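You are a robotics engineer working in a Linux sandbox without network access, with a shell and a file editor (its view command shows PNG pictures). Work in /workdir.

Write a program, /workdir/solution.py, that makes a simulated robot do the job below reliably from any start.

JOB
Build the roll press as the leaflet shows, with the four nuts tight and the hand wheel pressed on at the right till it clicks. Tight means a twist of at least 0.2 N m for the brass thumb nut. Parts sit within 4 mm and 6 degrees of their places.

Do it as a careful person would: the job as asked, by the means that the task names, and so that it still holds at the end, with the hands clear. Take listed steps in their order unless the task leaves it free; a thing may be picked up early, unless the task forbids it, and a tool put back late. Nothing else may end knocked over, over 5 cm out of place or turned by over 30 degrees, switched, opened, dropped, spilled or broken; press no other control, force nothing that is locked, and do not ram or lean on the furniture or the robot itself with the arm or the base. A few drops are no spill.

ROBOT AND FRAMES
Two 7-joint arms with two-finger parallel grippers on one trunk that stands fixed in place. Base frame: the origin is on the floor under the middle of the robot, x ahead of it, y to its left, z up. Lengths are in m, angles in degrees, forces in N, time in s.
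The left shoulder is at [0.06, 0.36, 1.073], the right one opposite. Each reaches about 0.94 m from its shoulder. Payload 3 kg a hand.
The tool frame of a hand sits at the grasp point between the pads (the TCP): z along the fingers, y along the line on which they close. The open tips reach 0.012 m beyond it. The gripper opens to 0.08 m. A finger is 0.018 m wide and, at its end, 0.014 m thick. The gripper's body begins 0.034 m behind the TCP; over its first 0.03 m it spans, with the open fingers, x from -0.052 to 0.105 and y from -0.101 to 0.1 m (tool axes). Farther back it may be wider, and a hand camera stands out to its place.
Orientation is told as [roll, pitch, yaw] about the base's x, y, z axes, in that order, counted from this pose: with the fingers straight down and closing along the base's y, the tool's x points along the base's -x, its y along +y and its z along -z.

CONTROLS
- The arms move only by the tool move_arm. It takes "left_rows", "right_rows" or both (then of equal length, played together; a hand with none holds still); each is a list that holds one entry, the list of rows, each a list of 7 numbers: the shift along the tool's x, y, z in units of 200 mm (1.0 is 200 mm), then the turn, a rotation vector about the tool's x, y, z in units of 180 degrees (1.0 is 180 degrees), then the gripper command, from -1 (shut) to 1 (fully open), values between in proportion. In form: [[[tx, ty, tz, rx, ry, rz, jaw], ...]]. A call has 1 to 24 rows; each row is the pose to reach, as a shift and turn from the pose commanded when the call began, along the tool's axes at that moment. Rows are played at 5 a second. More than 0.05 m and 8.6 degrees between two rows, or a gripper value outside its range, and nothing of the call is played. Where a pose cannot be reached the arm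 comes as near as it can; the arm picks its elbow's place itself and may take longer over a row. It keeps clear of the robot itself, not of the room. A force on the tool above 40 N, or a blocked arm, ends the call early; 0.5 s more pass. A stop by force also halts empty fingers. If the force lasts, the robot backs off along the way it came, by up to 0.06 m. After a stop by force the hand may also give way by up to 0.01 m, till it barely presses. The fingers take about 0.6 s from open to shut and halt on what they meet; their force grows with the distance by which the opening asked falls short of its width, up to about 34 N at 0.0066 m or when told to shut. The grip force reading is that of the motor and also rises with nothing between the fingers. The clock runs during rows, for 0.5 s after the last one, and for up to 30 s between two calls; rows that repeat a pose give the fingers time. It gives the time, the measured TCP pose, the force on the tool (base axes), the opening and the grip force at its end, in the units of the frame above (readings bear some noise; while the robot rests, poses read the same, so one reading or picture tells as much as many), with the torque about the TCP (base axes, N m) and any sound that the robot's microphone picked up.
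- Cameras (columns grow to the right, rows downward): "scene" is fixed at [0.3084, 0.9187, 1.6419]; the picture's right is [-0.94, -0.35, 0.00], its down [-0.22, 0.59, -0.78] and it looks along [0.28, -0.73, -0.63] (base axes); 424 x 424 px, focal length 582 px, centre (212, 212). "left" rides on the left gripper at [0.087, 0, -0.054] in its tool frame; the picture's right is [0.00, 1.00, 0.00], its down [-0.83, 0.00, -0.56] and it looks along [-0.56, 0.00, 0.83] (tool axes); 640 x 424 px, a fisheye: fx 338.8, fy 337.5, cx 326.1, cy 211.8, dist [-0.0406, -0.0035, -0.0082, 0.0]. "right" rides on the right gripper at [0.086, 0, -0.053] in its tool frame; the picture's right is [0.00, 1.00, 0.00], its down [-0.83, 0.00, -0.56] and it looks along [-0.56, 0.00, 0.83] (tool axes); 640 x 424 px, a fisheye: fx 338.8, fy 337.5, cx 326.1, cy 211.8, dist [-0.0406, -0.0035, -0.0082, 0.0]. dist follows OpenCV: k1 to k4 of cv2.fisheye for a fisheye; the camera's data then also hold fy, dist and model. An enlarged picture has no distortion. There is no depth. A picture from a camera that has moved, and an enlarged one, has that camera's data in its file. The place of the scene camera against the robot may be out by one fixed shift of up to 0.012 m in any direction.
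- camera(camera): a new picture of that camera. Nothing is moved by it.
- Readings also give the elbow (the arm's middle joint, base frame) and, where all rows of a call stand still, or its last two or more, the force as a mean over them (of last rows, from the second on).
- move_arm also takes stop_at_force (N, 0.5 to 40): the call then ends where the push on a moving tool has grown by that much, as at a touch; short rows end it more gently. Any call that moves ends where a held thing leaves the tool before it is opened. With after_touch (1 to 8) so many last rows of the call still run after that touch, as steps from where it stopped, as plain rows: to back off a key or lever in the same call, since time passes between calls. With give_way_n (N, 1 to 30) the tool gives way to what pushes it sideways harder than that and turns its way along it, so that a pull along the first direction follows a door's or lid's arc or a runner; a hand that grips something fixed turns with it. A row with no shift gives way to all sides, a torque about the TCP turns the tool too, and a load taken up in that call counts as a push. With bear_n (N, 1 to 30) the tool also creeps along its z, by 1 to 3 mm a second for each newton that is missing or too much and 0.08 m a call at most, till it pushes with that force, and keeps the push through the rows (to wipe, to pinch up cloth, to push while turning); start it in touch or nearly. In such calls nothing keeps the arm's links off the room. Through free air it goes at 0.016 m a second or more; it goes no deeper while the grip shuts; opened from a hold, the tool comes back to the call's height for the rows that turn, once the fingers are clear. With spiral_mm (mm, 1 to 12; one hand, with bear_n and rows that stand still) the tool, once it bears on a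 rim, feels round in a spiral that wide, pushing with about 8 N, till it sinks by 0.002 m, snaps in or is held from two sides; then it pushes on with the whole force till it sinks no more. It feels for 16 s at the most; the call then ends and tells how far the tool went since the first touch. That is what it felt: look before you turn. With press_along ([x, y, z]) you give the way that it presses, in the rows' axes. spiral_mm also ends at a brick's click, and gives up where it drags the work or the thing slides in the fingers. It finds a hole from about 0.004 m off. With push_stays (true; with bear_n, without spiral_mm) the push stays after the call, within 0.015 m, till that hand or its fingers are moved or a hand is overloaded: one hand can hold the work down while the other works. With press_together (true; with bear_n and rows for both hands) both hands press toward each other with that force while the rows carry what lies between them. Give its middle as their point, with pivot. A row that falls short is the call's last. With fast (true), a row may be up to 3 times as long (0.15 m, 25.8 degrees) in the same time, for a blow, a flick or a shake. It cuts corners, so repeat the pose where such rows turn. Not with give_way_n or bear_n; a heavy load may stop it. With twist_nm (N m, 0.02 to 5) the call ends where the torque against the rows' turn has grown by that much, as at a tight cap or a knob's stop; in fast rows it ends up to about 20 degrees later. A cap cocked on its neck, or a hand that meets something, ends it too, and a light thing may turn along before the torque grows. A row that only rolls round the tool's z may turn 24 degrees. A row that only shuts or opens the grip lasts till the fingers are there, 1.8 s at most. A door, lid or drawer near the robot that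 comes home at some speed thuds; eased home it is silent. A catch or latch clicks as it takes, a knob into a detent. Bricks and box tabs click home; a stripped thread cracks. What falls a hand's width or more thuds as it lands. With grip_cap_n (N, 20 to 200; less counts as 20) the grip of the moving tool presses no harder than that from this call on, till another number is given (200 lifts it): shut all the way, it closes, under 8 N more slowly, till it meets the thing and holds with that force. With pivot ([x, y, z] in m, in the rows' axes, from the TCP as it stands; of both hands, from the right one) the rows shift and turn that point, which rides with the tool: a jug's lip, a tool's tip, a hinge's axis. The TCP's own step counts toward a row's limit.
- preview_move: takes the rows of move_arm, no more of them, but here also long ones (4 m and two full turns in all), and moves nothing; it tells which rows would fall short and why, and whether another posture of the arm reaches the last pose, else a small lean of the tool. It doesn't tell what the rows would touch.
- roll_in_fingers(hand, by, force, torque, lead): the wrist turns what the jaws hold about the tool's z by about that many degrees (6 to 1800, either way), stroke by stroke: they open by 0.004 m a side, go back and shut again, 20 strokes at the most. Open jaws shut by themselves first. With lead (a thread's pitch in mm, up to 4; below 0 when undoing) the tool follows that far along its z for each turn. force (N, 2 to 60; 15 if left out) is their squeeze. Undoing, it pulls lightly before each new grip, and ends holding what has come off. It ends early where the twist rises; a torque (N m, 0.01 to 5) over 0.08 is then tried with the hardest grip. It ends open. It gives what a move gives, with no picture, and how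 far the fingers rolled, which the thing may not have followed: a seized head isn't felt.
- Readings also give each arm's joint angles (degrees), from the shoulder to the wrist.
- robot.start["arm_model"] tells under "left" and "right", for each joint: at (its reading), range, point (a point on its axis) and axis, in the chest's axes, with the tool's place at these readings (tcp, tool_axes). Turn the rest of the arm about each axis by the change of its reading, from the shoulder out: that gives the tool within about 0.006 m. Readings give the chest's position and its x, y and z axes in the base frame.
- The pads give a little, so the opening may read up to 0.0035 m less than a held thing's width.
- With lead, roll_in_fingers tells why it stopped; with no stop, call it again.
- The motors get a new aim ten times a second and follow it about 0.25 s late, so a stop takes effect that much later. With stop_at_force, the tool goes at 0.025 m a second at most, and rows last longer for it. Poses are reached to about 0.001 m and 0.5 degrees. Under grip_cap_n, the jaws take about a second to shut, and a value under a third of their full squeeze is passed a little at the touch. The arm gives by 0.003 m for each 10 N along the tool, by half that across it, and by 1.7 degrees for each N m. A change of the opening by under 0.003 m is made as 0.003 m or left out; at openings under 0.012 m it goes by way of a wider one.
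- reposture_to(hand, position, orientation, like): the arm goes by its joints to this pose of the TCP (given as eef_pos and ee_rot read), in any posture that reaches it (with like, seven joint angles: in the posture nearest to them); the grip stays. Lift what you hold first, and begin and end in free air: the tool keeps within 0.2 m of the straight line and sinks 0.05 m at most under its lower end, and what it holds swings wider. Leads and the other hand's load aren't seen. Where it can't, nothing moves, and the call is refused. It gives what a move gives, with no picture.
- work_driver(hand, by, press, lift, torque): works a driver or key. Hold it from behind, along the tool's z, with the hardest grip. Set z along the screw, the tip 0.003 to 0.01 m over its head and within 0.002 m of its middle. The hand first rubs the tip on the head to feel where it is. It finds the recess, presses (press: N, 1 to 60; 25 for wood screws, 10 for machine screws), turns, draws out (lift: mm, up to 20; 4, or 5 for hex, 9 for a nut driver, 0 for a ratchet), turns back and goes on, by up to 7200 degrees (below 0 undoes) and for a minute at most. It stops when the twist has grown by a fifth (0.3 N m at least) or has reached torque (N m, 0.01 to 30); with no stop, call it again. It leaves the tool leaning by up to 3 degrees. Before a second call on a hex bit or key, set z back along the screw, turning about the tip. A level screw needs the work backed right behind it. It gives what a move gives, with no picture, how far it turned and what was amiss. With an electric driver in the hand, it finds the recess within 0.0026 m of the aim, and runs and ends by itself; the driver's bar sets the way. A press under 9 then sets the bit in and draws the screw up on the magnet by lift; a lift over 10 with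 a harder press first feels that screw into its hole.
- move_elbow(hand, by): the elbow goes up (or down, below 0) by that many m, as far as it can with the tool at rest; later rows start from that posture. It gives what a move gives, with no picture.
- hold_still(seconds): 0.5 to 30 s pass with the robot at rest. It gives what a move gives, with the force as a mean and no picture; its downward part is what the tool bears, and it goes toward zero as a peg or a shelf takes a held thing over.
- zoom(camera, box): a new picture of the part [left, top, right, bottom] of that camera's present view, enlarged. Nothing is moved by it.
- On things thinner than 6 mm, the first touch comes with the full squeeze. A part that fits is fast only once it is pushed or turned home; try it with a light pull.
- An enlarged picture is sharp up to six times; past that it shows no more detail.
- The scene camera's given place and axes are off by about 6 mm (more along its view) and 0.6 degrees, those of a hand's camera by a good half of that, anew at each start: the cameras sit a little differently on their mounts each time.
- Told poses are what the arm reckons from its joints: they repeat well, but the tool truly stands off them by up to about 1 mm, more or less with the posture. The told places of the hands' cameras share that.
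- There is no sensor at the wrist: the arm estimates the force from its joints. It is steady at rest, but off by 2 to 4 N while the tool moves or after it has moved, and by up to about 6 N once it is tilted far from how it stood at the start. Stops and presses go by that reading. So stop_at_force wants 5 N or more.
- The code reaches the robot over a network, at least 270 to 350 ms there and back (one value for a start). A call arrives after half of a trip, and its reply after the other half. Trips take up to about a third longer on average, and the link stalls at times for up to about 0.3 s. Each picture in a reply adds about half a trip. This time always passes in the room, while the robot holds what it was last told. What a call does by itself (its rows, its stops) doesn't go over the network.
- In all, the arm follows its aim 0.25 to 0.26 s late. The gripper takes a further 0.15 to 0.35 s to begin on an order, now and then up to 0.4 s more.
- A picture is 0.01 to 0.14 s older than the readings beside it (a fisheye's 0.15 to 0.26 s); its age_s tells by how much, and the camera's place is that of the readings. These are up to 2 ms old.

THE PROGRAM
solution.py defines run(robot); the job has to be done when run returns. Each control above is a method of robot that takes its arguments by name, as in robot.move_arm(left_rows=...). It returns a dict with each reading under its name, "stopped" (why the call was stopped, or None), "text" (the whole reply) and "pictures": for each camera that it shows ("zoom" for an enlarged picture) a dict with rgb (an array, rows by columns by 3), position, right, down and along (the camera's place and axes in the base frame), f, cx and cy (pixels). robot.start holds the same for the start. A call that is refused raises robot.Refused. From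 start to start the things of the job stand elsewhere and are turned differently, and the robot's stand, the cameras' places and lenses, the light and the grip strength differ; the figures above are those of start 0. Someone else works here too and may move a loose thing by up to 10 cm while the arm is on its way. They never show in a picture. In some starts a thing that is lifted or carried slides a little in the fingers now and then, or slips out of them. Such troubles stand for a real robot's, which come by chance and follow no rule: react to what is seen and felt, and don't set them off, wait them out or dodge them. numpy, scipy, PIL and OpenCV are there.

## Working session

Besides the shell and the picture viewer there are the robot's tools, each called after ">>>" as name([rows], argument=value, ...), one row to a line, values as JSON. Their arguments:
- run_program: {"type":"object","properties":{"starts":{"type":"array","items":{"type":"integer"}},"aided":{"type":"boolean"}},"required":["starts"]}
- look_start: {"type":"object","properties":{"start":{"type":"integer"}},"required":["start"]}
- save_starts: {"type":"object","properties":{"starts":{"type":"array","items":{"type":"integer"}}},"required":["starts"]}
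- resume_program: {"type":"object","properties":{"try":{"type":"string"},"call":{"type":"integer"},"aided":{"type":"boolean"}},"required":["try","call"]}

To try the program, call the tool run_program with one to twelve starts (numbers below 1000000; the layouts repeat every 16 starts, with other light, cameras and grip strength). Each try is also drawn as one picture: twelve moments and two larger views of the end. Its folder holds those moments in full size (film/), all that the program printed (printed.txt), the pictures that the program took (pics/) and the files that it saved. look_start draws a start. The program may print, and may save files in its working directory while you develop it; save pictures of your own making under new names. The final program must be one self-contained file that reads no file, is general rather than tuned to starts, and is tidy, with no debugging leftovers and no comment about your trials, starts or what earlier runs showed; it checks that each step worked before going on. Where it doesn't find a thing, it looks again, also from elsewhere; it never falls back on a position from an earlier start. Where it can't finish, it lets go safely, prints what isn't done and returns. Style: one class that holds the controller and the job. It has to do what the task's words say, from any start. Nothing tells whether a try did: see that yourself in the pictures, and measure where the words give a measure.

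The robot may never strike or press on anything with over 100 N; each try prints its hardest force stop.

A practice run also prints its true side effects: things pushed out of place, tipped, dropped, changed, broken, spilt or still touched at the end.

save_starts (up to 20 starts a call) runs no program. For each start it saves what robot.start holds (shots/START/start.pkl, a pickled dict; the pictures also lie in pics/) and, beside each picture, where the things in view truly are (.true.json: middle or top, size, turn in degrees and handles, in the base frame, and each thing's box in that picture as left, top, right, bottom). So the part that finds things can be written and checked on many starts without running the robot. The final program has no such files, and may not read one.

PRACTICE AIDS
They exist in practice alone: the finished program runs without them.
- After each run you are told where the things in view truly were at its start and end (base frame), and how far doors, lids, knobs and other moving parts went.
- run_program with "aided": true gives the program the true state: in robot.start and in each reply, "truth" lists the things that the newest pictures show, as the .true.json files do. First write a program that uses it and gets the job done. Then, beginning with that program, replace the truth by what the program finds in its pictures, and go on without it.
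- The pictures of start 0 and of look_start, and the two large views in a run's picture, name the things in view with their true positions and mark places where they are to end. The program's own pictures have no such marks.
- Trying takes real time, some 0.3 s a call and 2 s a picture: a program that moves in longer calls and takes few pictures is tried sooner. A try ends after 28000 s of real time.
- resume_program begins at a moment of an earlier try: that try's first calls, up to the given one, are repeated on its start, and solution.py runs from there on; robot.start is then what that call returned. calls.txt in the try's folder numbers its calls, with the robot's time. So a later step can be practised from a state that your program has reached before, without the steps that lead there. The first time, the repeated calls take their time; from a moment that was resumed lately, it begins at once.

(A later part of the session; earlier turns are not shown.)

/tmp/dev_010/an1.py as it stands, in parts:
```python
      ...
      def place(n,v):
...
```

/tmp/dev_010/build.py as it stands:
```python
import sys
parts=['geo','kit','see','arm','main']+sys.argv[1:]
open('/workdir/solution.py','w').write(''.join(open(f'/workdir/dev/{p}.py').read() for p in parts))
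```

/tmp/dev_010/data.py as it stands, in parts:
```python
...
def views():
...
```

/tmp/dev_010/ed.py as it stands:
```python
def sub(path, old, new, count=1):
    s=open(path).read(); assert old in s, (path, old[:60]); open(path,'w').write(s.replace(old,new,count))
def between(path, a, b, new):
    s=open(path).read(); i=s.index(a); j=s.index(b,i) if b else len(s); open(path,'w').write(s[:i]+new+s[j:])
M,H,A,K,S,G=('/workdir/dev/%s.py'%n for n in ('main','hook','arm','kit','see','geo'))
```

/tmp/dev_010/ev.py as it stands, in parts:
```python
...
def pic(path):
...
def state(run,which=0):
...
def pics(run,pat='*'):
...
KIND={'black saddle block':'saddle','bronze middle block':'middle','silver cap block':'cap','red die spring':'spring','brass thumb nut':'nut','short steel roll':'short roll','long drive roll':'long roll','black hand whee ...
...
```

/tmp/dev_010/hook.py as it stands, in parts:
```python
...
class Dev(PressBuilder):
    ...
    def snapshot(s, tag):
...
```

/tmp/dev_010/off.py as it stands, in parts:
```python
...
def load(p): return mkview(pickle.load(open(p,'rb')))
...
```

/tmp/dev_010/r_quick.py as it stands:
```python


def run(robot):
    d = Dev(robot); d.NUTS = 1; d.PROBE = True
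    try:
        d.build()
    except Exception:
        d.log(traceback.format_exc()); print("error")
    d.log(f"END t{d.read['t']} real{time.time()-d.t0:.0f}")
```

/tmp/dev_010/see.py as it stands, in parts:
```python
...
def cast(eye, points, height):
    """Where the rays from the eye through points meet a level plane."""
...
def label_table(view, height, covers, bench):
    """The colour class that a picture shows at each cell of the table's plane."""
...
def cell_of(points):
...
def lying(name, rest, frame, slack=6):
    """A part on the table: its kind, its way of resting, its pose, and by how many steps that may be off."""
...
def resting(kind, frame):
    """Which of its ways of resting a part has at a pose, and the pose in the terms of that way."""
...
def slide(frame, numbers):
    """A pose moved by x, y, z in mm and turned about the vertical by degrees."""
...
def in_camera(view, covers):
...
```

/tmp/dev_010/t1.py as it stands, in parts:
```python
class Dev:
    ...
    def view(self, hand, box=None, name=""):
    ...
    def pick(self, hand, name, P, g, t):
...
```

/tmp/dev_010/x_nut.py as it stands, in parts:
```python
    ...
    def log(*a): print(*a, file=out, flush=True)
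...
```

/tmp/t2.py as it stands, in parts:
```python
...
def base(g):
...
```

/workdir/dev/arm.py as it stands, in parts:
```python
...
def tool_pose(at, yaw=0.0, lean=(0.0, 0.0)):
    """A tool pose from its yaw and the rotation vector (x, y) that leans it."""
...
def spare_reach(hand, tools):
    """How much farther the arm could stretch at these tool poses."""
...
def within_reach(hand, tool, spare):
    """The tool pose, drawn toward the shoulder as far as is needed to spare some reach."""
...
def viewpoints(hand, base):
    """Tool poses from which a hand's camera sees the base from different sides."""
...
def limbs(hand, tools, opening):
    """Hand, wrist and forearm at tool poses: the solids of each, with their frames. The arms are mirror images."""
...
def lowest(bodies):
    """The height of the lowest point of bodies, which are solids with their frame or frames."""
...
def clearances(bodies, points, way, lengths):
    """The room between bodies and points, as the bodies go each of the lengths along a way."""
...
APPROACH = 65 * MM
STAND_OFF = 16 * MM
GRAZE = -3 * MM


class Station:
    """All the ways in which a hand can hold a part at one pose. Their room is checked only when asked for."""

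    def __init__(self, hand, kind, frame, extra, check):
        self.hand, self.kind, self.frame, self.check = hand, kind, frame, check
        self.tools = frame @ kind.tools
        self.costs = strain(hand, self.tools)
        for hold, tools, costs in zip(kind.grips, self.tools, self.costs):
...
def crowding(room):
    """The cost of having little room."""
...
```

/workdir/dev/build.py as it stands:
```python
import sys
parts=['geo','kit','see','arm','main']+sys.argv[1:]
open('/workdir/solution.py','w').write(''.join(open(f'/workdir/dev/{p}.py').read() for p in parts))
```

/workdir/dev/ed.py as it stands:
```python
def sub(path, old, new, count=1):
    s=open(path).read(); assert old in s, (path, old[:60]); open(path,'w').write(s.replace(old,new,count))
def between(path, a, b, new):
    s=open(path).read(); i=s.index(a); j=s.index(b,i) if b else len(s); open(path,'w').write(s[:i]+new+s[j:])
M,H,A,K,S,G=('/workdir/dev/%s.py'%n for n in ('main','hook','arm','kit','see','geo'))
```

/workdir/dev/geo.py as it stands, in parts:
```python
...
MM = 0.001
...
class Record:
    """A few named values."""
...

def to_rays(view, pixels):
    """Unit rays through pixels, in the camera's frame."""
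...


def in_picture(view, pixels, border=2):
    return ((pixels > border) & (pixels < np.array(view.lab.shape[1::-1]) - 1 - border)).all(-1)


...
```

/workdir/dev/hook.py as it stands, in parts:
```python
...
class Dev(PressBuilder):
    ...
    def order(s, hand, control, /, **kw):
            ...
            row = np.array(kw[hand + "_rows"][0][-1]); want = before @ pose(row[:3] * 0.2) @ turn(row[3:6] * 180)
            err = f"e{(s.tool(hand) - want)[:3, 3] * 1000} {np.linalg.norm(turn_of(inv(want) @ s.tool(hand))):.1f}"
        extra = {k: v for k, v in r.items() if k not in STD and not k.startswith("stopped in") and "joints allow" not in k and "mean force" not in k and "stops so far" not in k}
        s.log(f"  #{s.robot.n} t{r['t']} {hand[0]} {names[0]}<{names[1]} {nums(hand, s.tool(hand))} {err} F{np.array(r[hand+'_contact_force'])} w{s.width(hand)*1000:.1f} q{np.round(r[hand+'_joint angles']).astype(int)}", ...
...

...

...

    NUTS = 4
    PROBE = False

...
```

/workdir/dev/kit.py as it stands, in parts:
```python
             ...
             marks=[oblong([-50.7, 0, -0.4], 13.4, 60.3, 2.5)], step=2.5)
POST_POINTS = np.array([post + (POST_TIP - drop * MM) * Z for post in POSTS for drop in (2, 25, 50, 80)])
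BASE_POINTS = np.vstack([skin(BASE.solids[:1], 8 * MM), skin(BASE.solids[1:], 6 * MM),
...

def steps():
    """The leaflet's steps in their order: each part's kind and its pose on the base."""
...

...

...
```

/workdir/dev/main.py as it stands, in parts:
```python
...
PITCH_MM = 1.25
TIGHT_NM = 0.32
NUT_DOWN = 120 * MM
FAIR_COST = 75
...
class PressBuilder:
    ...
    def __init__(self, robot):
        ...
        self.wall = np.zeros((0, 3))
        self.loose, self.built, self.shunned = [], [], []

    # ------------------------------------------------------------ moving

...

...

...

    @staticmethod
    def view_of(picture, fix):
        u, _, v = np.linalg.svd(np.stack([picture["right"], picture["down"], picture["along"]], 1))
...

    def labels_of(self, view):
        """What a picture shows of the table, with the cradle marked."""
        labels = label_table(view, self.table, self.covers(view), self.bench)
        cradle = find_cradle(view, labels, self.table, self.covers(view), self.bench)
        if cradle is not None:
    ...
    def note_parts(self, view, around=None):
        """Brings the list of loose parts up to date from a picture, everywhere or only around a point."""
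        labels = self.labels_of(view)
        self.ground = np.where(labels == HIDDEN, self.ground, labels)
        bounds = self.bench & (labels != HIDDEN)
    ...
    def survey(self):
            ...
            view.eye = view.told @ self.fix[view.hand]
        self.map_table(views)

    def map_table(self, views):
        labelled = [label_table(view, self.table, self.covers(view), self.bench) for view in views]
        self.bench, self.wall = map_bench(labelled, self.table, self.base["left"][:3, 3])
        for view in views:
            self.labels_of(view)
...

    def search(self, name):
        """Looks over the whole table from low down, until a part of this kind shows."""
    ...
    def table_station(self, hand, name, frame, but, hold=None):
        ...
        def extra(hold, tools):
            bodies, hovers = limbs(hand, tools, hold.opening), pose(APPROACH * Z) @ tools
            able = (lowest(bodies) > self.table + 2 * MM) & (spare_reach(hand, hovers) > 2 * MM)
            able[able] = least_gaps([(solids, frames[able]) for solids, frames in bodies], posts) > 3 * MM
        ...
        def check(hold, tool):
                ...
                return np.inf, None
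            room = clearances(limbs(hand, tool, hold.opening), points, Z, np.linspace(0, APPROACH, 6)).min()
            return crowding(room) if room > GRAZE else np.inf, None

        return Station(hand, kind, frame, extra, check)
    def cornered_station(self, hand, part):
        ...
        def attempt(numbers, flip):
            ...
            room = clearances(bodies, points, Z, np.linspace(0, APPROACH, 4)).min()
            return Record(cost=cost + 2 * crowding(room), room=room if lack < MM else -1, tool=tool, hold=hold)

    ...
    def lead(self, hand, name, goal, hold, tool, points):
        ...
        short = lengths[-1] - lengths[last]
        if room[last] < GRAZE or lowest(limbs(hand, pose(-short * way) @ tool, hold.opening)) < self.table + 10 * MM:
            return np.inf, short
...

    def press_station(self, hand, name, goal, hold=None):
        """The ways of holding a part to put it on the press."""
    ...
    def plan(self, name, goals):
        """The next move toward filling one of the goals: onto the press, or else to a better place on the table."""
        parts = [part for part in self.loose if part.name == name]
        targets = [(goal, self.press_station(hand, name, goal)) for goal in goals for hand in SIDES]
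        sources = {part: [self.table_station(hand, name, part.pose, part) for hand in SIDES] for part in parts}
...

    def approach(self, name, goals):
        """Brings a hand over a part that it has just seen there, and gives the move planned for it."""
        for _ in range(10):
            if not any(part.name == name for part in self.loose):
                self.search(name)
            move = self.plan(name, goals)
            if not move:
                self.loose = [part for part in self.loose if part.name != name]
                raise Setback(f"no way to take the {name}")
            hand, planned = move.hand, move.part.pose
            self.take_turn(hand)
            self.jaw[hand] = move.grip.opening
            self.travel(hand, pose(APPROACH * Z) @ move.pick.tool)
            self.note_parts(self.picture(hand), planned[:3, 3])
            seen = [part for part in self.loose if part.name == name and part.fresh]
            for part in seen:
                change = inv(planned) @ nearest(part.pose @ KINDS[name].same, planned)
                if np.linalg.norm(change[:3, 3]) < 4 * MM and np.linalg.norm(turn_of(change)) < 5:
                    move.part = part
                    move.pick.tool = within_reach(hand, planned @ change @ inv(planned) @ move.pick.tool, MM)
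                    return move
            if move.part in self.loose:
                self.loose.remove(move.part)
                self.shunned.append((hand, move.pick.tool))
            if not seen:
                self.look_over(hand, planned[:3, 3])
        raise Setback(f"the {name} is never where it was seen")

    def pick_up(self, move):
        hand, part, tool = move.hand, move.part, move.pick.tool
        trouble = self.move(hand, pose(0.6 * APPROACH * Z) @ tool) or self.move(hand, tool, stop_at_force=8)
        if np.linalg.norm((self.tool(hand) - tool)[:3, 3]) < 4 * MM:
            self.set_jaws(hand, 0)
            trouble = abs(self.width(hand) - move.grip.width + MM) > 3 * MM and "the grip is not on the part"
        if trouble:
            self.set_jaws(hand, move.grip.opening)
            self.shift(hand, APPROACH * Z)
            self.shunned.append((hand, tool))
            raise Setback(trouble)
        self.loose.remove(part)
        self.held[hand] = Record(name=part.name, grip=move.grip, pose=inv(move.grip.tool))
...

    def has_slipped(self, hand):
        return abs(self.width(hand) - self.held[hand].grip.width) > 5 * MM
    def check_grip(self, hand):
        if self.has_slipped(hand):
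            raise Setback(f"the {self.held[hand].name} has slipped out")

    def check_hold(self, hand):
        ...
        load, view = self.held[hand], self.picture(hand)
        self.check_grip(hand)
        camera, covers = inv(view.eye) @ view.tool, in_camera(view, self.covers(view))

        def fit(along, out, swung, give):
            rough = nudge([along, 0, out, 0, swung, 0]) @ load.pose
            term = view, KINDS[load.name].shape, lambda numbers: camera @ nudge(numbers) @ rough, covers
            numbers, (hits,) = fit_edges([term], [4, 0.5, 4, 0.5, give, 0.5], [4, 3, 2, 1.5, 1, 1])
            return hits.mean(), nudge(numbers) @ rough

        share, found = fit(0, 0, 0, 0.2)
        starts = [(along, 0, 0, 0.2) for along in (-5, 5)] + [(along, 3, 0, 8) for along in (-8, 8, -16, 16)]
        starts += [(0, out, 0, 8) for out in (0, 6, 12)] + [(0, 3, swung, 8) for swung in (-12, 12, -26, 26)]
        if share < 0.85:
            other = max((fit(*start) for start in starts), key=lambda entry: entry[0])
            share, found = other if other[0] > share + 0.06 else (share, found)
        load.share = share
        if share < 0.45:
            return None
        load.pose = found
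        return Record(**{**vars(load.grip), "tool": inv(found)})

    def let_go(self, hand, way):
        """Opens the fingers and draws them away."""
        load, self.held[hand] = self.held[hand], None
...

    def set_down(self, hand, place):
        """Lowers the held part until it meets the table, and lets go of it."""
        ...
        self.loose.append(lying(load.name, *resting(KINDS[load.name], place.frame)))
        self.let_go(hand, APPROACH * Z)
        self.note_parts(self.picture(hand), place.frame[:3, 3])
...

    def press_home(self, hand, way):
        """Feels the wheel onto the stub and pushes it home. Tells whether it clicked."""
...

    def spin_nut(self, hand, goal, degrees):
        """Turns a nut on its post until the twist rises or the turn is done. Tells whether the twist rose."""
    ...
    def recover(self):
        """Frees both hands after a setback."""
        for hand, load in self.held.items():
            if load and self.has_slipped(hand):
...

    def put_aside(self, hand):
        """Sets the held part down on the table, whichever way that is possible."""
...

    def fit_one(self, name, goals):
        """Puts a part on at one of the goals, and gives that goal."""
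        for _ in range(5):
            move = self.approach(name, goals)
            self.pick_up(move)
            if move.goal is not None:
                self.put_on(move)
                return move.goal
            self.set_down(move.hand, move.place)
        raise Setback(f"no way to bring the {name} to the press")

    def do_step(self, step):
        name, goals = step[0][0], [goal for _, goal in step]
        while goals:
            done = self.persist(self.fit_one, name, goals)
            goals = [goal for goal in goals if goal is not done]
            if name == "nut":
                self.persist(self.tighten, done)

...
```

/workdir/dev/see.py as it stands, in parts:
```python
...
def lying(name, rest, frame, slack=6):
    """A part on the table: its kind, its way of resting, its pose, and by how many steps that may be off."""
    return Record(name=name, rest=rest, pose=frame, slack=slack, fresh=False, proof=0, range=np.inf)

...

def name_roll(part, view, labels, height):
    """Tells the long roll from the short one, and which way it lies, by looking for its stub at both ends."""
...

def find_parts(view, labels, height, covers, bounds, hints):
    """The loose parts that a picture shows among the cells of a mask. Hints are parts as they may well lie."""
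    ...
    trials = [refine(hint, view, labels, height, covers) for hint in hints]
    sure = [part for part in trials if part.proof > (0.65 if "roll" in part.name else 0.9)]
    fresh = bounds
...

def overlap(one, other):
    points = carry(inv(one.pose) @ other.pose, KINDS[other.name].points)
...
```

```bash
cd /workdir; cat > /tmp/e.py <<'EOF'
exec(open('/workdir/dev/ed.py').read())
between(S,'def name_roll','def find_parts','''def stub_contrast(frame, view, labels, height):
    """How much the place where a long roll at this pose has its stub stands out; nan if it is hidden."""
    patch = np.stack(np.meshgrid(np.arange(-9, 10), np.arange(-83, -72, 2), 0), -1)[:, :, 0] * MM
    points, eye = carry(frame, patch), (inv(frame) @ view.eye)[:3, 3]
    cells = np.clip(cell_of(cast(view.eye[:3, 3], points, height)), 0, np.array(labels.shape) - 1)
    clear = np.all([labels[cells[..., 0], cells[..., 1]] != HIDDEN]
                   + [hit_depth(solid, eye, patch - eye, -2 * MM) > 1 for solid in KINDS["short roll"].shape.solids],
                   (0, 2))
    if clear.sum() < 3:
        return np.nan
    across = np.median(sample(view.lab, to_pixels(view, carry(inv(view.eye), points)))[clear], 0)
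    return np.min([np.linalg.norm(across[6:13] - flank.mean(0), axis=1) for flank in (across[:3], across[-3:])], 0).max()


def name_roll(part, view, labels, height):
    """Tells the long roll from the short one, and which way it lies, by looking for its stub at both ends."""
    frames = [part.pose @ end for end in spins(Z, 180)]
    here, there = (stub_contrast(frame, view, labels, height) for frame in frames)
    if here > 15 and not there > 2 * here:
        part.name = "long roll"
    elif there > 15 and (part.name == "short roll" or here < there / 2):
        part.name, part.pose = "long roll", frames[1]
    elif here < 3 and there < 3:
        part.name = "short roll"


''')
sub(S,'(0.65 if "roll" in part.name else 0.9)','(0.55 if "roll" in part.name else 0.9)')
EOF
python3 /tmp/e.py; cat > /tmp/n2.py <<'EOF'
exec(open('/workdir/dev/ev.py').read())
from multiprocessing import Pool
def one(run):
    b=state(run,1); out=[]
    for f in sorted(glob.glob(run+'/p*_approach.pkl')+glob.glob(run+'/p*_look_over.pkl')):
        d=pickle.load(open(f,'rb')); T=[t for t in d['truth'] or [] if 'roll' in t['name'] and 'leaf' not in t['name'] and t['name'] in KIND and t['centre'][2]<0.77]
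        if not T: continue
        v=pic(f); b.built=v.built; labels=label_table(v,b.table,b.covers(v),b.bench)
        off=v.base[:3,3]-[.78,round(v.base[1,3],1),.78]
        for t in T:
            long_='long' in t['name']; fr=pose(np.array(t['centre'])+off)@turn((t['yaw']-180)*Z)@pose([0,0.0113*long_,0])
            if np.linalg.norm(fr[:3,3]-v.eye[:3,3])>0.4: continue
            c=[stub_contrast(fr@e,v,labels,b.table) for e in spins(Z,180)]
            out.append((long_,c,f[9:],t['centre'][2]))
    return out
R=sum(Pool(2).map(one,sorted(glob.glob('runs/01[0]_*')+glob.glob('runs/00[789]_*'))),[])
stub=np.array([c[0] for l,c,f,z in R if l]); other=np.array([c[1] for l,c,f,z in R if l]+[x for l,c,f,z in R if not l for x in c])
for n,a in (('stub',stub),('none',other)): print(n,len(a),'nan',np.isnan(a).sum(),np.nanpercentile(a,[0,1,5,20,50,80,95,99,100]))
for l,c,f,z in R:
    if (l and (c[0]<15 or c[1]>12)) or (not l and np.nanmax(c+[0])>12): print(l,np.round(c),f,z)
EOF
OMP_NUM_THREADS=1 python3 /tmp/n2.py | head -50
```

```text
multiprocessing.pool.RemoteTraceback: 
"""
Traceback (most recent call last):
  File "/tmp/n2.py", line 4, in one
    b=state(run,1); out=[]
  File "<string>", line 14, in state
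IndexError: list index out of range
"""

The above exception was the direct cause of the following exception:

Traceback (most recent call last):
  File "/tmp/n2.py", line 16, in <module>
    R=sum(Pool(2).map(one,sorted(glob.glob('runs/01[0]_*')+glob.glob('runs/00[789]_*'))),[])
          ~~~~~~~~~~~^^^^^^^^^^^^^^^^^^^^^^^^^^^^^^^^^^^^^^^^^^^^^^^^^^^^^^^^^^^^^^^^^^^
IndexError: list index out of range
```

```bash
cd /workdir; sed -i "s/+glob.glob('runs\/00\[789\]_\*')/+glob.glob('runs\/009_*')+glob.glob('runs\/008_*')/; s/b=state(run,1); out=\[\]/b=state(run,0); out=[]/" /tmp/n2.py; OMP_NUM_THREADS=1 python3 /tmp/n2.py 2>&1 | tail -50
```

```text
multiprocessing.pool.RemoteTraceback: 
"""
Traceback (most recent call last):
  File "/tmp/n2.py", line 4, in one
    b=state(run,0); out=[]
  File "<string>", line 15, in state
EOFError: Ran out of input
"""

The above exception was the direct cause of the following exception:

Traceback (most recent call last):
  File "/tmp/n2.py", line 16, in <module>
    R=sum(Pool(2).map(one,sorted(glob.glob('runs/01[0]_*')+glob.glob('runs/009_*')+glob.glob('runs/008_*'))),[])
          ~~~~~~~~~~~^^^^^^^^^^^^^^^^^^^^^^^^^^^^^^^^^^^^^^^^^^^^^^^^^^^^^^^^^^^^^^^^^^^^^^^^^^^^^^^^^^^^^^^
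EOFError: Ran out of input
```

```bash
cd /workdir; sed -i "s/+glob.glob('runs\/008_\*')//" /tmp/n2.py; OMP_NUM_THREADS=1 python3 /tmp/n2.py 2>&1 | tail -40; du -sh runs; df -h /workdir | tail -1
```

```text
stub 50 nan 13 [11.002 16.638 27.315 41.57  50.437 56.238 59.283 61.962 63.009]
none 94 nan 34 [0.324 0.385 0.469 0.637 0.82  1.243 2.109 2.237 2.306]
True [11.  0.] start10/p083_approach.pkl 0.757
2.0G	runs
/dev/vda        252G  4.0G   78G   5% /
```

```bash
cd /workdir; cat > /tmp/e.py <<'EOF'
exec(open('/workdir/dev/ed.py').read())
sub(S,'if here > 15 and','if here > 8 and'); sub(S,'elif there > 15 and','elif there > 8 and')
between(G,'def to_rays','def in_picture','')
sub(S,'''    return Record(name=name, rest=rest, pose=frame, slack=slack, fresh=False, proof=0, range=np.inf)''',
'''    return Record(name=name, rest=rest, pose=frame, slack=slack, fresh=False, astray=False, share=0, proof=0,
                  range=np.inf)''')
sub(S,'def overlap(one','''def vote_poses(kind, sights, spot, height):
    """Poses of any tilt near a spot that put a part's surface on its own colours in all of several views."""
    step, turns = 3 * MM, Rotation.random(500, 0).as_matrix()
    corner = np.array([*(spot[:2] - 0.18), height - step])
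    grid = corner + np.stack(np.mgrid[:120, :120, :70], -1) * step
    votes = np.mean([sample(kind.weights[labels], (cast(view.eye[:3, 3], grid, height)[..., :2] - CELLS[0, 0])[..., ::-1] / CELL)
                     for view, labels, _ in sights], 0)
    votes[..., 0] = -1
    points = 0.9 * kind.points[np.random.default_rng(0).choice(len(kind.points), 60)]

    def worth(middles, axes):
        cells = np.round((middles - corner)[..., None, :] / step + points @ np.swapaxes(axes, -1, -2) / step).astype(int)
        return votes.take(np.ravel_multi_index(np.moveaxis(cells, -1, 0), votes.shape, mode="clip")).mean(-1)

    middles = grid.reshape(-1, 3)[np.argsort(-ndimage.uniform_filter(votes, 5).ravel())[:3000:3]]
    table = np.array([worth(middles, axes) for axes in turns])
    found = []
    for way in np.argsort(-table.max(1))[:40]:
        middle, axes, rng = middles[table[way].argmax()], turns[way], np.random.default_rng(way)
        for scale in (3, 2, 1):
            changes = np.vstack([np.zeros(6), rng.normal(0, scale, (150, 6))])
            tries = middle + changes[:, :3] * MM, Rotation.from_rotvec(2.5 * changes[:, 3:], True).as_matrix() @ axes
            scores = worth(*tries)
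            middle, axes = (values[scores.argmax()] for values in tries)
        found.append((scores.max(), pose(middle, axes)))
    poses = []
    for score, frame in sorted(found, key=lambda entry: -entry[0]):
        if score > 0.1 and not any(alike(kind, frame, other, 5 * MM, 15) for other in poses):
            poses.append(frame)
    return poses[:8]


def find_astray(name, sights, spot, height):
    """A part that lies anyhow near a spot, or None. A sight is a view with its labels and its covers."""
    kind = KINDS[name]

    def fit(rough):
        terms = [(view, kind.shape, lambda numbers, view=view: inv(view.eye) @ rough @ nudge(numbers), covers)
                 for view, _, covers in sights]
        numbers, hits = fit_edges(terms, [6, 6, 6, 15, 15, 15], [6, 5, 4, 3, 2, 1.5, 1, 1])
        hits = np.concatenate(hits)
        return Record(pose=rough @ nudge(numbers), share=hits.mean(), merit=(hits - 0.35).sum())

    fits = [fit(frame) for frame in vote_poses(kind, sights, spot, height)]
    for _ in range(2 * bool(fits)):
        best = max(fits, key=lambda entry: entry.merit)
        fits += [fit(best.pose @ turn(angle * axis)) for axis in (X, Y, Z) for angle in (90, 180)]
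    best = max(fits, key=lambda entry: entry.merit, default=None)
    if not best or best.share < 0.55:
        return None
    part = lying(name, *resting(kind, best.pose))
    part.astray, part.share = True, best.share
    return part


def overlap(one''')
sub(K,'def steps():','''def alike(kind, one, other, gap, degrees):
    """Whether two poses of a part are the same, to within a distance and an angle."""
    change = inv(one) @ nearest(other @ kind.same, one)
    return np.linalg.norm(change[:3, 3]) < gap and np.linalg.norm(turn_of(change)) < degrees


def steps():''')
sub(K,'POST_POINTS =','''BASE_TRIM = shape([box([-50.7, 0, 0], [14, 61, 1]), *BASE.solids[1:]])
POST_POINTS =''')

sub(A,'''STAND_OFF = 16 * MM
GRAZE = -3 * MM

''','''STAND_OFF = 16 * MM
SLIDE_OFF = 22 * MM
GRAZE = -3 * MM


def way_off(tools, way):
    """The direction nearest to a way in which open fingers slide off what lies between them."""
    closing = tools[..., :3, 1]
    return unit(way - dot(closing, way)[..., None] * closing)

''')
sub(M,'''            bodies, hovers = limbs(hand, tools, hold.opening), pose(APPROACH * Z) @ tools
''','''            bodies, hovers = limbs(hand, tools, hold.opening), tools.copy()
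            hovers[:, :3, 3] += APPROACH * way_off(tools, Z)
''')
sub(M,'''            room = clearances(limbs(hand, tool, hold.opening), points, Z, np.linspace(0, APPROACH, 6)).min()
            return crowding(room) if room > GRAZE else np.inf, None
''','''            way = way_off(tool, Z)
            room = clearances(limbs(hand, tool, hold.opening), points, way, np.linspace(0, APPROACH, 6)).min()
            return crowding(room) if room > GRAZE else np.inf, way
''')
sub(M,"room=room if lack < MM else -1, tool=tool, hold=hold)","room=room if lack < MM else -1, tool=tool, hold=hold,\n                          detail=Z)")
between(M,"        if room[last] < GRAZE or lowest","    def press_station",'''        bodies = limbs(hand, pose(-short * way) @ tool, hold.opening)
        tightest = min(room[last], *clearances(bodies, points, way_off(tool, -way), np.linspace(0, SLIDE_OFF, 3)))
        if tightest < GRAZE or lowest(bodies) < self.table + 10 * MM:
            return np.inf, short
        return crowding(tightest + MM) + 0.2 * short / MM + 2 * max(10 - spare[last] / MM, 0), short

''')
sub(M,'''        parts = [part for part in self.loose if part.name == name]
        targets''','''        parts = [part for part in self.parts(name) if part.astray] or self.parts(name)
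        targets''')
between(M,'    def approach','    def has_slipped','''    def approach(self, name, goals):
        """Brings a hand over a part that it has just seen there, and gives the move planned for it."""
        for _ in range(10):
            if not self.parts(name):
                self.search(name)
            move = self.plan(name, goals)
            if not move:
                self.loose = [part for part in self.loose if part.name != name]
                raise Setback(f"no way to take the {name}")
            hand, planned = move.hand, move.part.pose
            self.take_turn(hand)
            self.jaw[hand] = move.grip.opening
            self.travel(hand, pose(APPROACH * move.pick.detail) @ move.pick.tool)
            if move.part.astray:
                return move
            view = self.picture(hand)
            self.note_parts(view, planned[:3, 3])
            if move.part in self.loose and not self.confirm(move.part, view):
                self.loose.remove(move.part)
                self.shunned.append((hand, move.pick.tool))
            seen = [part for part in self.parts(name) if part.fresh]
            for part in seen:
                if alike(KINDS[name], planned, part.pose, 4 * MM, 5):
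                    now = nearest(part.pose @ KINDS[name].same, planned)
                    move.part, move.pick.tool = part, within_reach(hand, now @ inv(planned) @ move.pick.tool, MM)
                    return move
            if not seen:
                self.look_over(hand, planned[:3, 3])
        raise Setback(f"the {name} is never where it was seen")

    def pick_up(self, move):
        hand, part, tool, way = move.hand, move.part, move.pick.tool, move.pick.detail
        trouble = self.move(hand, pose(0.6 * APPROACH * way) @ tool) or self.move(hand, tool, stop_at_force=8)
        if np.linalg.norm((self.tool(hand) - tool)[:3, 3]) < 4 * MM:
            self.set_jaws(hand, 0)
            trouble = abs(self.width(hand) - move.grip.width + MM) > 3 * MM and "the grip is not on the part"
        self.loose.remove(part)
        if trouble:
            self.lost = Record(name=part.name, spot=part.pose[:3, 3])
            self.set_jaws(hand, move.grip.opening)
            self.shift(hand, APPROACH * way)
            self.shunned.append((hand, tool))
            raise Setback(trouble)
        self.held[hand] = Record(name=part.name, grip=move.grip, pose=inv(move.grip.tool))
        trouble = self.shift(hand, 0.025 * Z, step=0.013)
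        if trouble:
            raise Setback(trouble)

''')
between(M,'    def let_go','    def set_down','''    def let_go(self, hand, way, length):
        """Opens the fingers and draws them away."""
        load, self.held[hand] = self.held[hand], None
        self.set_jaws(hand, load.grip.opening, rows=3)
        trouble = (self.shift(hand, SLIDE_OFF * way_off(self.aim[hand], way))
                   or self.shift(hand, (length - SLIDE_OFF) * way, settle=3))
        if trouble:
            raise Setback(trouble)

''')
sub(M,"self.let_go(hand, APPROACH * Z)","self.let_go(hand, Z, APPROACH)")
between(M,'''                if self.has_slipped(hand):
                    raise Setback(f"the {name} has slipped out")
                if not trouble''','    def press_home','''                self.check_grip(hand)
                left = (seated - self.tool(hand))[:3, 3] @ way
                if not trouble or left < short + 3 * MM:
                    return length - short
                if left < length - 12 * MM and "roll" not in name:
                    self.move(hand, end, stop_at_force=22)
                    return length - (seated - self.tool(hand))[:3, 3] @ way
            back = left + 8 * MM - (seated - self.tool(hand))[:3, 3] @ way
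            self.shift(hand, -back * way, settle=3)
        raise Setback(f"the {name} does not go on")

    def put_on(self, move):
        hand, goal, name = move.hand, move.goal, move.part.name
        way, _, least = self.way_in(hand, name, goal)
        self.travel(hand, pose(-(least + STAND_OFF) * way) @ move.place.tool)
        depth = self.feel_in(hand, goal)
        self.lost = Record(name=name, spot=(self.base[hand] @ goal)[:3, 3])
        self.let_go(hand, -way, max(depth, 0.02) + 0.03)
        if self.shortfall(hand, name, goal) > 3.5 * MM:
            raise Setback(f"the {name} is not at its place")
        self.lost = None

''')
between(M,'    def spin_nut','    def put_aside','''    def twist(self, hand):
        """The mean of a few readings of the torque about the vertical."""
        return np.mean([self.order(hand, "hold_still", seconds=0.5)[hand + "_wrist_torque"][2] for _ in range(4)])

    def wring(self, hand):
        """Turns a nut on with the hardest grip, and gives the twist with which it resists."""
        self.set_jaws(hand, 0, rows=4)
        self.play(hand, [self.aim[hand] @ turn(angle * Z) for angle in range(3, 37, 3)], twist_nm=0.8)
        loaded = self.twist(hand)
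        self.set_jaws(hand, NUT_OPENING, rows=4)
        return loaded - self.twist(hand)

    def spin_nut(self, hand, goal, degrees, rounds):
        """Turns a nut on its post, round by round, until it is tight. Tells whether it came tight."""
        at = (self.base[hand] @ goal)[:3, 3] + 2 * MM * Z
        bearing = heading(at - SHOULDERS[hand])
        tools = [tool_pose(at, bearing - 45 * SIDES[hand], -lean * turn(bearing * Z)[:2, 1]) for lean in range(12)]
        tool = next((tool for tool in tools if spare_reach(hand, tool) > 6 * MM), tools[-1])
        self.take_turn(hand)
        self.jaw[hand] = NUT_OPENING
        self.travel(hand, within_reach(hand, pose(0.035 * Z) @ tool, 3 * MM), settle=0)
        trouble, tight = self.move(hand, tool, stop_at_force=8), False
        for count in range(rounds):
            if trouble or tight:
                break
            reply = self.order(hand, "roll_in_fingers", hand=hand, by=degrees, force=35,
                               lead=np.sign(degrees).item() * PITCH_MM, torque=TIGHT_NM if degrees > 0 else 1.0)
            self.set_jaws(hand, NUT_OPENING)
            trouble = self.move(hand, tool, settle=1, stop_at_force=12)
            if not trouble and degrees > 0 and (reply["stopped"] or count > 1):
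                tight = self.wring(hand) > TIGHT_NM
        self.shift(hand, 0.05 * Z, settle=3)
        return tight

    def tighten(self, goal):
        """Screws a nut down that sits on its post."""
        hand = self.nearer_hand((self.base["left"] @ goal)[:3, 3])
        tight, down = self.spin_nut(hand, goal, 900, 6), pose([*goal[:2, 3], NUT_DOWN])
        self.built = [entry for entry in self.built if entry[1] is not goal]
        try:
            seated = tight and self.shortfall(hand, "nut", down) < 2.5 * MM
        finally:
            self.built.append(("nut", goal))
        if tight and not seated:
            self.spin_nut(hand, goal, -400, 1)
        if not seated:
            raise Setback("the nut does not come tight on its spring")
        self.built[-1] = "nut", down

    def recover(self):
        """Frees both hands after a setback, and finds the part again that it concerned."""
        for hand, load in self.held.items():
            if load and self.has_slipped(hand):
                self.held[hand], self.lost = None, Record(name=load.name, spot=self.tool(hand)[:3, 3])
                self.set_jaws(hand, 0.08, rows=4)
            elif load:
                self.put_aside(hand)
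        if self.lost:
            self.retrieve(self.lost.name, self.lost.spot)
            self.lost = None

    def retrieve(self, name, spot):
        """Looks for a part that has got away near a spot: first flat on the table, then lying anyhow."""
        known = self.parts(name)
        self.look_over(self.nearer_hand(spot), spot)
        new = [part for part in self.parts(name) if not any(overlap(part, old) for old in known)]
        if not any(part.share > 0.72 for part in new):
            self.loose = [part for part in self.loose if part not in new]
            if not self.look_about(name, spot) and not self.look_about(name, self.base["left"][:3, 3]):
                self.loose += new

''')
between(M,'    def fit_one','    def do_step','''    def fit_one(self, name, goals):
        """Puts a part on at one of the goals, and gives that goal."""
        for part, goal in itertools.product(self.parts(name), goals):
            if alike(KINDS[name], self.base["left"] @ goal, part.pose, 3.5 * MM, 12):
                self.loose.remove(part)
                return goal
        for _ in range(5):
            move = self.approach(name, goals)
            self.pick_up(move)
            if move.goal is not None:
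                self.put_on(move)
                return move.goal
            self.set_down(move.hand, move.place)
        raise Setback(f"no way to bring the {name} to the press")

''')
sub(M,'''            goals = [goal for goal in goals if goal is not done]
''','''            goals = [goal for goal in goals if goal is not done]
            self.built.append((name, done))
''')
between(M,'    def search','    @staticmethod\n    def nearer_hand','''    def parts(self, name):
        return [part for part in self.loose if part.name == name]

    def confirm(self, part, view):
        """Fits a part's edges where it should be in a picture. Tells whether they bear it out."""
        term = (view, KINDS[part.name].shape, lambda numbers: inv(view.eye) @ slide(part.pose, numbers),
                in_camera(view, self.covers(view)))
        numbers, (hits,) = fit_edges([term], [3, 3, 0.01, 4], [3, 2, 1.5, 1, 1])
        part.fresh = len(hits) > 30 and hits.mean() > 0.6
        if part.fresh:
            part.pose = slide(part.pose, numbers)
        return part.fresh

    def look_about(self, name, spot):
        """Looks from several sides for a part that lies anyhow near a spot. Tells whether it shows."""
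        hand, sights = self.nearer_hand(spot), []
        others = [(KINDS[part.name].shape, part.pose) for part in self.loose]
        self.take_turn(hand)
        self.jaw[hand] = 0.08
        for tool in viewpoints(hand, pose([*spot[:2], self.table + BASE_HEIGHT])):
            self.travel(hand, tool)
            view = self.picture(hand)
            covers = self.covers(view) + others
            labels = self.labels_of(view, [(BASE_TRIM if thing is BASE else thing, frame) for thing, frame in covers])
            sights.append((view, labels, in_camera(view, covers)))
        part = find_astray(name, sights, spot, self.table)
        self.loose += [part] * bool(part)
        return bool(part)

    def search(self, name):
        """Looks over the whole table from low down, and then at the press and the cradle, until such a part shows."""
        middle = self.base["left"][:3, 3]
        for x, y, yaw in itertools.product((0.66, 0.88), (0.17, -0.17, 0.4, -0.4, 0.6, -0.6), (None, 80)):
            spot = np.array([x, middle[1] + y, 0])
            hand = self.nearer_hand(spot)
            if self.bench[tuple(cell_of(spot))]:
                self.look_over(hand, spot, yaw and -SIDES[hand] * yaw)
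            if self.parts(name):
                return
        if not any(frame is not None and self.look_about(name, frame[:3, 3]) for frame in (pose(middle), self.cradle)):
            raise Setback(f"no {name} is to be seen")

''')
sub(M,'''    def labels_of(self, view):
        """What a picture shows of the table, with the cradle marked."""
        labels = label_table(view, self.table, self.covers(view), self.bench)
''','''    def labels_of(self, view, covers):
        """What a picture shows of the table, with the cradle marked."""
        labels = label_table(view, self.table, covers, self.bench)
''')
sub(M,"labels = self.labels_of(view)\n        self.ground","labels = self.labels_of(view, self.covers(view))\n        self.ground")
sub(M,"            self.labels_of(view)\n","            self.labels_of(view, self.covers(view))\n")
sub(M,"TIGHT_NM = 0.32\n","TIGHT_NM = 0.2\nNUT_OPENING = 40 * MM\n")
sub(M,"        self.loose, self.built, self.shunned = [], [], []\n","        self.loose, self.built, self.shunned = [], [], []\n        self.lost = None\n")

# dev hook
between(H,'    PROBE = False','STD =','''    DROP = 0.0
    dropped = None

    def feel_in(s, hand, goal):
        key = len(s.built)
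        if s.dropped is None: s.dropped = set(); s.rng = np.random.default_rng(int(abs(s.base[hand][0, 3]) * 1e7))
        if key not in s.dropped:
            s.dropped.add(key)
            if s.rng.uniform() < s.DROP and s.held[hand].name != "wheel":
                to = s.base[hand][:3, 3] + [s.rng.uniform(-0.07, 0.02), s.rng.uniform(-0.08, 0.08), 0]; to[2] = s.aim[hand][2, 3] + 0.005
                s.travel(hand, within_reach(hand, pose(to, s.aim[hand][:3, :3]), 0.005))
                s.log("!! DEVDROP", s.held[hand].name, (to - s.base[hand][:3, 3]) * 1000); s.set_jaws(hand, 0.08, rows=4); s.check_grip(hand)
        return super().feel_in(hand, goal)

    def look_about(s, name, spot):
        s.snapshot("about"); t = time.process_time(); r = super().look_about(name, spot); p = s.loose[-1] if r else None
        T = [(x["centre"], x["tilt"]) for x in s.robot.truth or [] if name.split()[0] in x["name"] and np.linalg.norm(np.array(x["centre"][:2]) - spot[:2]) < 0.2]
        s.log(f"!! about[{time.process_time()-t:.0f}s] {name}", p and f"{p.pose[:3,3]*1000} tip {tipping(KINDS[name], p.pose):.0f} s{p.share:.2f}", T)
        return r

    def wring(s, hand):
        r = super().wring(hand); s.log("  wring", round(r, 2)); return r

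    def confirm(s, part, view):
        r = super().confirm(part, view); s.log("  confirm", r); return r


''')
sub(H,"d.items()","d.items()") if False else None
sub(H,'''            err = f"e{''','''            err = f"e{''')
sub(H,'''        extra = {k: v''','''        if control == "hold_still": err = f"T{r[hand + '_wrist_torque'][2]} G{r[hand + '_grasp_force']}"
        extra = {k: v''')
EOF
python3 /tmp/e.py; cat > dev/r_drop.py <<'EOF'


def run(robot):
    d = Dev(robot); d.NUTS = 1; d.DROP = 0.55
    try:
        d.build()
    except Exception:
        d.log(traceback.format_exc()); print("error")
    d.log(f"END t{d.read['t']} real{time.time()-d.t0:.0f}")
EOF
sed -i 's/; d.PROBE = True//' dev/r_quick.py; python3 dev/build.py hook r_drop; python3 dev/lint.py | grep -v "unused local"; cat dev/ev2.py
```

```text
unused globals ['io', 'run']
Record unused methods []
Station unused methods []
Setback unused methods []
PressBuilder unused methods []
 unknown self. set()
Counter unused methods []
Pick unused methods ['reducer_override']
Dev unused methods []
long lines [391, 410, 644, 700, 706, 864, 897, 1832, 1836, 1880, 1881, 1889, 1898, 1902, 1907, 1922, 1944, 1946, 1951, 1952, 1962]
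exec(open('/workdir/dev/ev.py').read())
from multiprocessing import Pool
def nums(hand,t):
    n=tool_numbers(hand,t); return f'{n[0]*1000:.0f},{n[1]*1000:.0f},{n[2]*1000:.0f} y{n[3]:.0f} l{np.hypot(n[4],n[5]):.0f} sp{spare_reach(hand,t)*1000:.0f}'
def one(run):
  b=state(run)
  if True:
    b.bench=np.abs(CELLS[...,0]-0.75)<0.2; b.cradle=None; b.loose=[]; b.ground=np.full(CELLS.shape[:2],HIDDEN,np.uint8)
    V=pics(run,'survey_views')
    for v in V: v.eye=v.told@b.fix[v.hand]
    b.map_table(V)
  out=run; tot=0
  for step in steps():
    name,goals=step[0][0],[g for _,g in step]
    n=0
    while goals and n<8:
      t=time.time(); m=b.plan(name,goals); n+=1; tot=max(tot,time.time()-t)
      if not m: out+=f'\n  NO {name}'; break
      if m.cost>float(sys.argv[1]) or m.goal is None: out+=f'\n  {name[:5]} {m.hand[0]} c{m.cost:.0f} w{m.grip.width*1000:.0f} {nums(m.hand,m.pick.tool)} -> {"TABLE" if m.goal is None else "press"} {nums(m.hand,m.place.tool)}'
      b.loose.remove(m.part); b.aim[m.hand]=m.place.tool
      if m.goal is None:
        b.loose.append(lying(name,*resting(KINDS[name],m.place.frame)))
      else:
        goals=[g for g in goals if g is not m.goal]; b.built.append((name,m.goal if name!='nut' else pose([*m.goal[:2,3],NUT_DOWN])))
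  return out+f'\n  slowest {tot:.1f}s'
if __name__=='__main__':
  cv2.setNumThreads(1)
  for o in Pool(2).map(one,sys.argv[2:]): print(o)
```

```bash
cd /workdir; export OMP_NUM_THREADS=1; time python3 dev/ev2.py 60 runs/010_start{7,1,5,9} 2>&1 | tail -40
```

```text
runs/010_start7
  short r c106 w34 841,-77,765 y-54 l12 sp5 -> TABLE 662,-142,759 y90 l0 sp157
  long  r c60 w34 789,-115,765 y126 l0 sp31 -> TABLE 662,-142,759 y90 l0 sp157
  sprin r c37 w18 706,-241,758 y90 l0 sp141 -> TABLE 634,46,758 y90 l0 sp95
  slowest 6.5s
runs/010_start1
  saddl l c64 w20 656,58,760 y-102 l25 sp101 -> press 780,47,910 y-180 l25 sp95
  cap l c173 w20 869,176,764 y-1 l18 sp3 -> TABLE 651,-70,764 y0 l8 sp88
  slowest 28.8s
runs/010_start5
  wheel l c74 w51 754,187,765 y-75 l0 sp84 -> TABLE 634,64,765 y-75 l0 sp152
  slowest 9.4s
runs/010_start9
  NO long roll
  slowest 8.9s
real	1m15.021s
user	2m7.920s
sys	0m0.550s
```

```bash
cd /workdir; export OMP_NUM_THREADS=1; cat > /tmp/n3.py <<'EOF'
exec(open('/workdir/dev/ev.py').read())
from multiprocessing import Pool
_sc=stub_contrast; LOG=[]
def stub_contrast(*a):
    r=_sc(*a); LOG.append(f'{a[0][0,3]*1000:.0f}:{r:.0f}'); return r
def one(run):
    b=state(run); was=[(p.name[0],round(p.pose[0,3]*1000)) for p in b.loose if 'roll' in p.name]; LOG.clear()
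    b.bench=np.abs(CELLS[...,0]-0.75)<0.2; b.cradle=None; b.loose=[]; b.ground=np.full(CELLS.shape[:2],HIDDEN,np.uint8)
    V=pics(run,'survey_views')
    for v in V: v.eye=v.told@b.fix[v.hand]
    b.map_table(V)
    return f"{run[5:]} n{len(b.loose)} was {was} now {[(p.name[0],round(p.pose[0,3]*1000),round(heading(p.pose[:3,0]))) for p in b.loose if 'roll' in p.name]} {' '.join(LOG)}"
for o in Pool(2).map(one,sorted(glob.glob('runs/010_*'))): print(o)
EOF
python3 /tmp/n3.py
```

```text
010_start1 n17 was [('s', 768), ('l', 703)] now [('s', 768, -10), ('l', 703, -10)] 768:1 768:1 703:32 703:1
010_start10 n17 was [('s', 809), ('l', 742)] now [('s', 809, -9), ('l', 742, -8)] 809:1 809:1 742:25 742:nan 744:nan 744:1 809:nan 809:1
010_start11 n16 was [('l', 744), ('s', 810)] now [('l', 744, 5), ('s', 810, 5)] 744:34 744:0 810:1 810:1
010_start3 n17 was [('s', 913), ('l', 842)] now [('s', 913, 8), ('l', 842, 8)] 845:32 845:nan 910:1 910:nan 913:1 913:2 842:nan 842:1
010_start4 n17 was [('l', 805), ('s', 871)] now [('l', 805, -7), ('s', 871, -7)] 805:34 805:6 871:1 871:1
010_start5 n17 was [('s', 811), ('l', 749)] now [('s', 811, 18), ('l', 749, 18)] 813:1 813:nan 751:31 751:nan 811:1 811:1 749:39 749:2
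010_start6 n17 was [('l', 792), ('s', 857)] now [('l', 792, 7), ('s', 857, 7)] 792:38 792:0 857:2 857:1 858:nan 858:1 793:nan 793:1
010_start7 n17 was [('s', 841), ('l', 789)] now [('s', 841, 36), ('l', 789, 36)] 839:nan 839:1 841:1 841:1 789:36 789:1
010_start8 n17 was [('l', 731), ('s', 797)] now [('l', 731, -3), ('s', 797, -3)] 731:36 731:1 797:0 797:1
010_start9 n17 was [('s', 741), ('s', 805)] now [('s', 741, 168), ('s', 805, 168)] 806:nan 806:1 741:nan 741:37 741:1 741:nan 805:1 805:nan
```

```bash
cd /workdir; export OMP_NUM_THREADS=1; cat > /tmp/e.py <<'EOF'
exec(open('/workdir/dev/ed.py').read())
between(S,'def name_roll','def find_parts','''def name_roll(part, view, labels, height, hints):
    """Tells the long roll from the short one by its stub, seen now or else before, and which way it lies."""
    frames = [part.pose @ end for end in spins(Z, 180)]
    before = [9 * any(hint.name == "long roll" and alike(KINDS[hint.name], hint.pose, frame, 0.02, 40) for hint in hints)
              for frame in frames]
    contrasts = np.array([stub_contrast(frame, view, labels, height) for frame in frames])
    contrasts = np.where(np.isnan(contrasts), before, contrasts)
    part.name, part.pose = "long roll" if contrasts.max() > 8 else "short roll", frames[contrasts.argmax()]


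''')
sub(S,"name_roll(part, view, labels, height)\n    return","name_roll(part, view, labels, height, hints)\n    return")
sub(M,'''        self.map_table(views)

''','''        self.map_table(views)
        for roll in self.parts("short roll"):
            if not self.parts("long roll"):
                self.look_over(self.nearer_hand(roll.pose[:3, 3]), roll.pose[:3, 3], wrap(heading(roll.pose[:3, 0]), 180))

''')
EOF
python3 /tmp/e.py; python3 /tmp/n3.py | cut -c1-110; python3 dev/build.py hook r_drop; python3 -c "import solution"
```

```text
010_start1 n17 was [('s', 768), ('l', 703)] now [('s', 768, -10), ('l', 703, -10)] 768:1 768:1 703:32 703:1
010_start10 n17 was [('s', 809), ('l', 742)] now [('s', 809, -9), ('l', 742, -8)] 809:1 809:1 742:25 742:nan 7
010_start11 n16 was [('l', 744), ('s', 810)] now [('l', 744, 5), ('s', 810, -175)] 744:34 744:0 810:1 810:1
010_start3 n17 was [('s', 913), ('l', 842)] now [('s', 913, -172), ('l', 842, 8)] 845:32 845:nan 910:1 910:nan
010_start4 n17 was [('l', 805), ('s', 871)] now [('l', 805, -7), ('s', 871, 173)] 805:34 805:6 871:1 871:1
010_start5 n17 was [('s', 811), ('l', 749)] now [('s', 811, 18), ('l', 749, 18)] 813:1 813:nan 751:31 751:nan 
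010_start6 n17 was [('l', 792), ('s', 857)] now [('l', 792, 7), ('s', 857, 7)] 792:38 792:0 857:2 857:1 858:na
010_start7 n17 was [('s', 841), ('l', 789)] now [('s', 841, -144), ('l', 789, 36)] 839:nan 839:1 841:1 841:1 7
010_start8 n17 was [('l', 731), ('s', 797)] now [('l', 731, -3), ('s', 797, 177)] 731:36 731:1 797:0 797:1
010_start9 n17 was [('s', 741), ('s', 805)] now [('s', 741, 168), ('s', 805, 168)] 806:nan 806:1 741:nan 741:3
```

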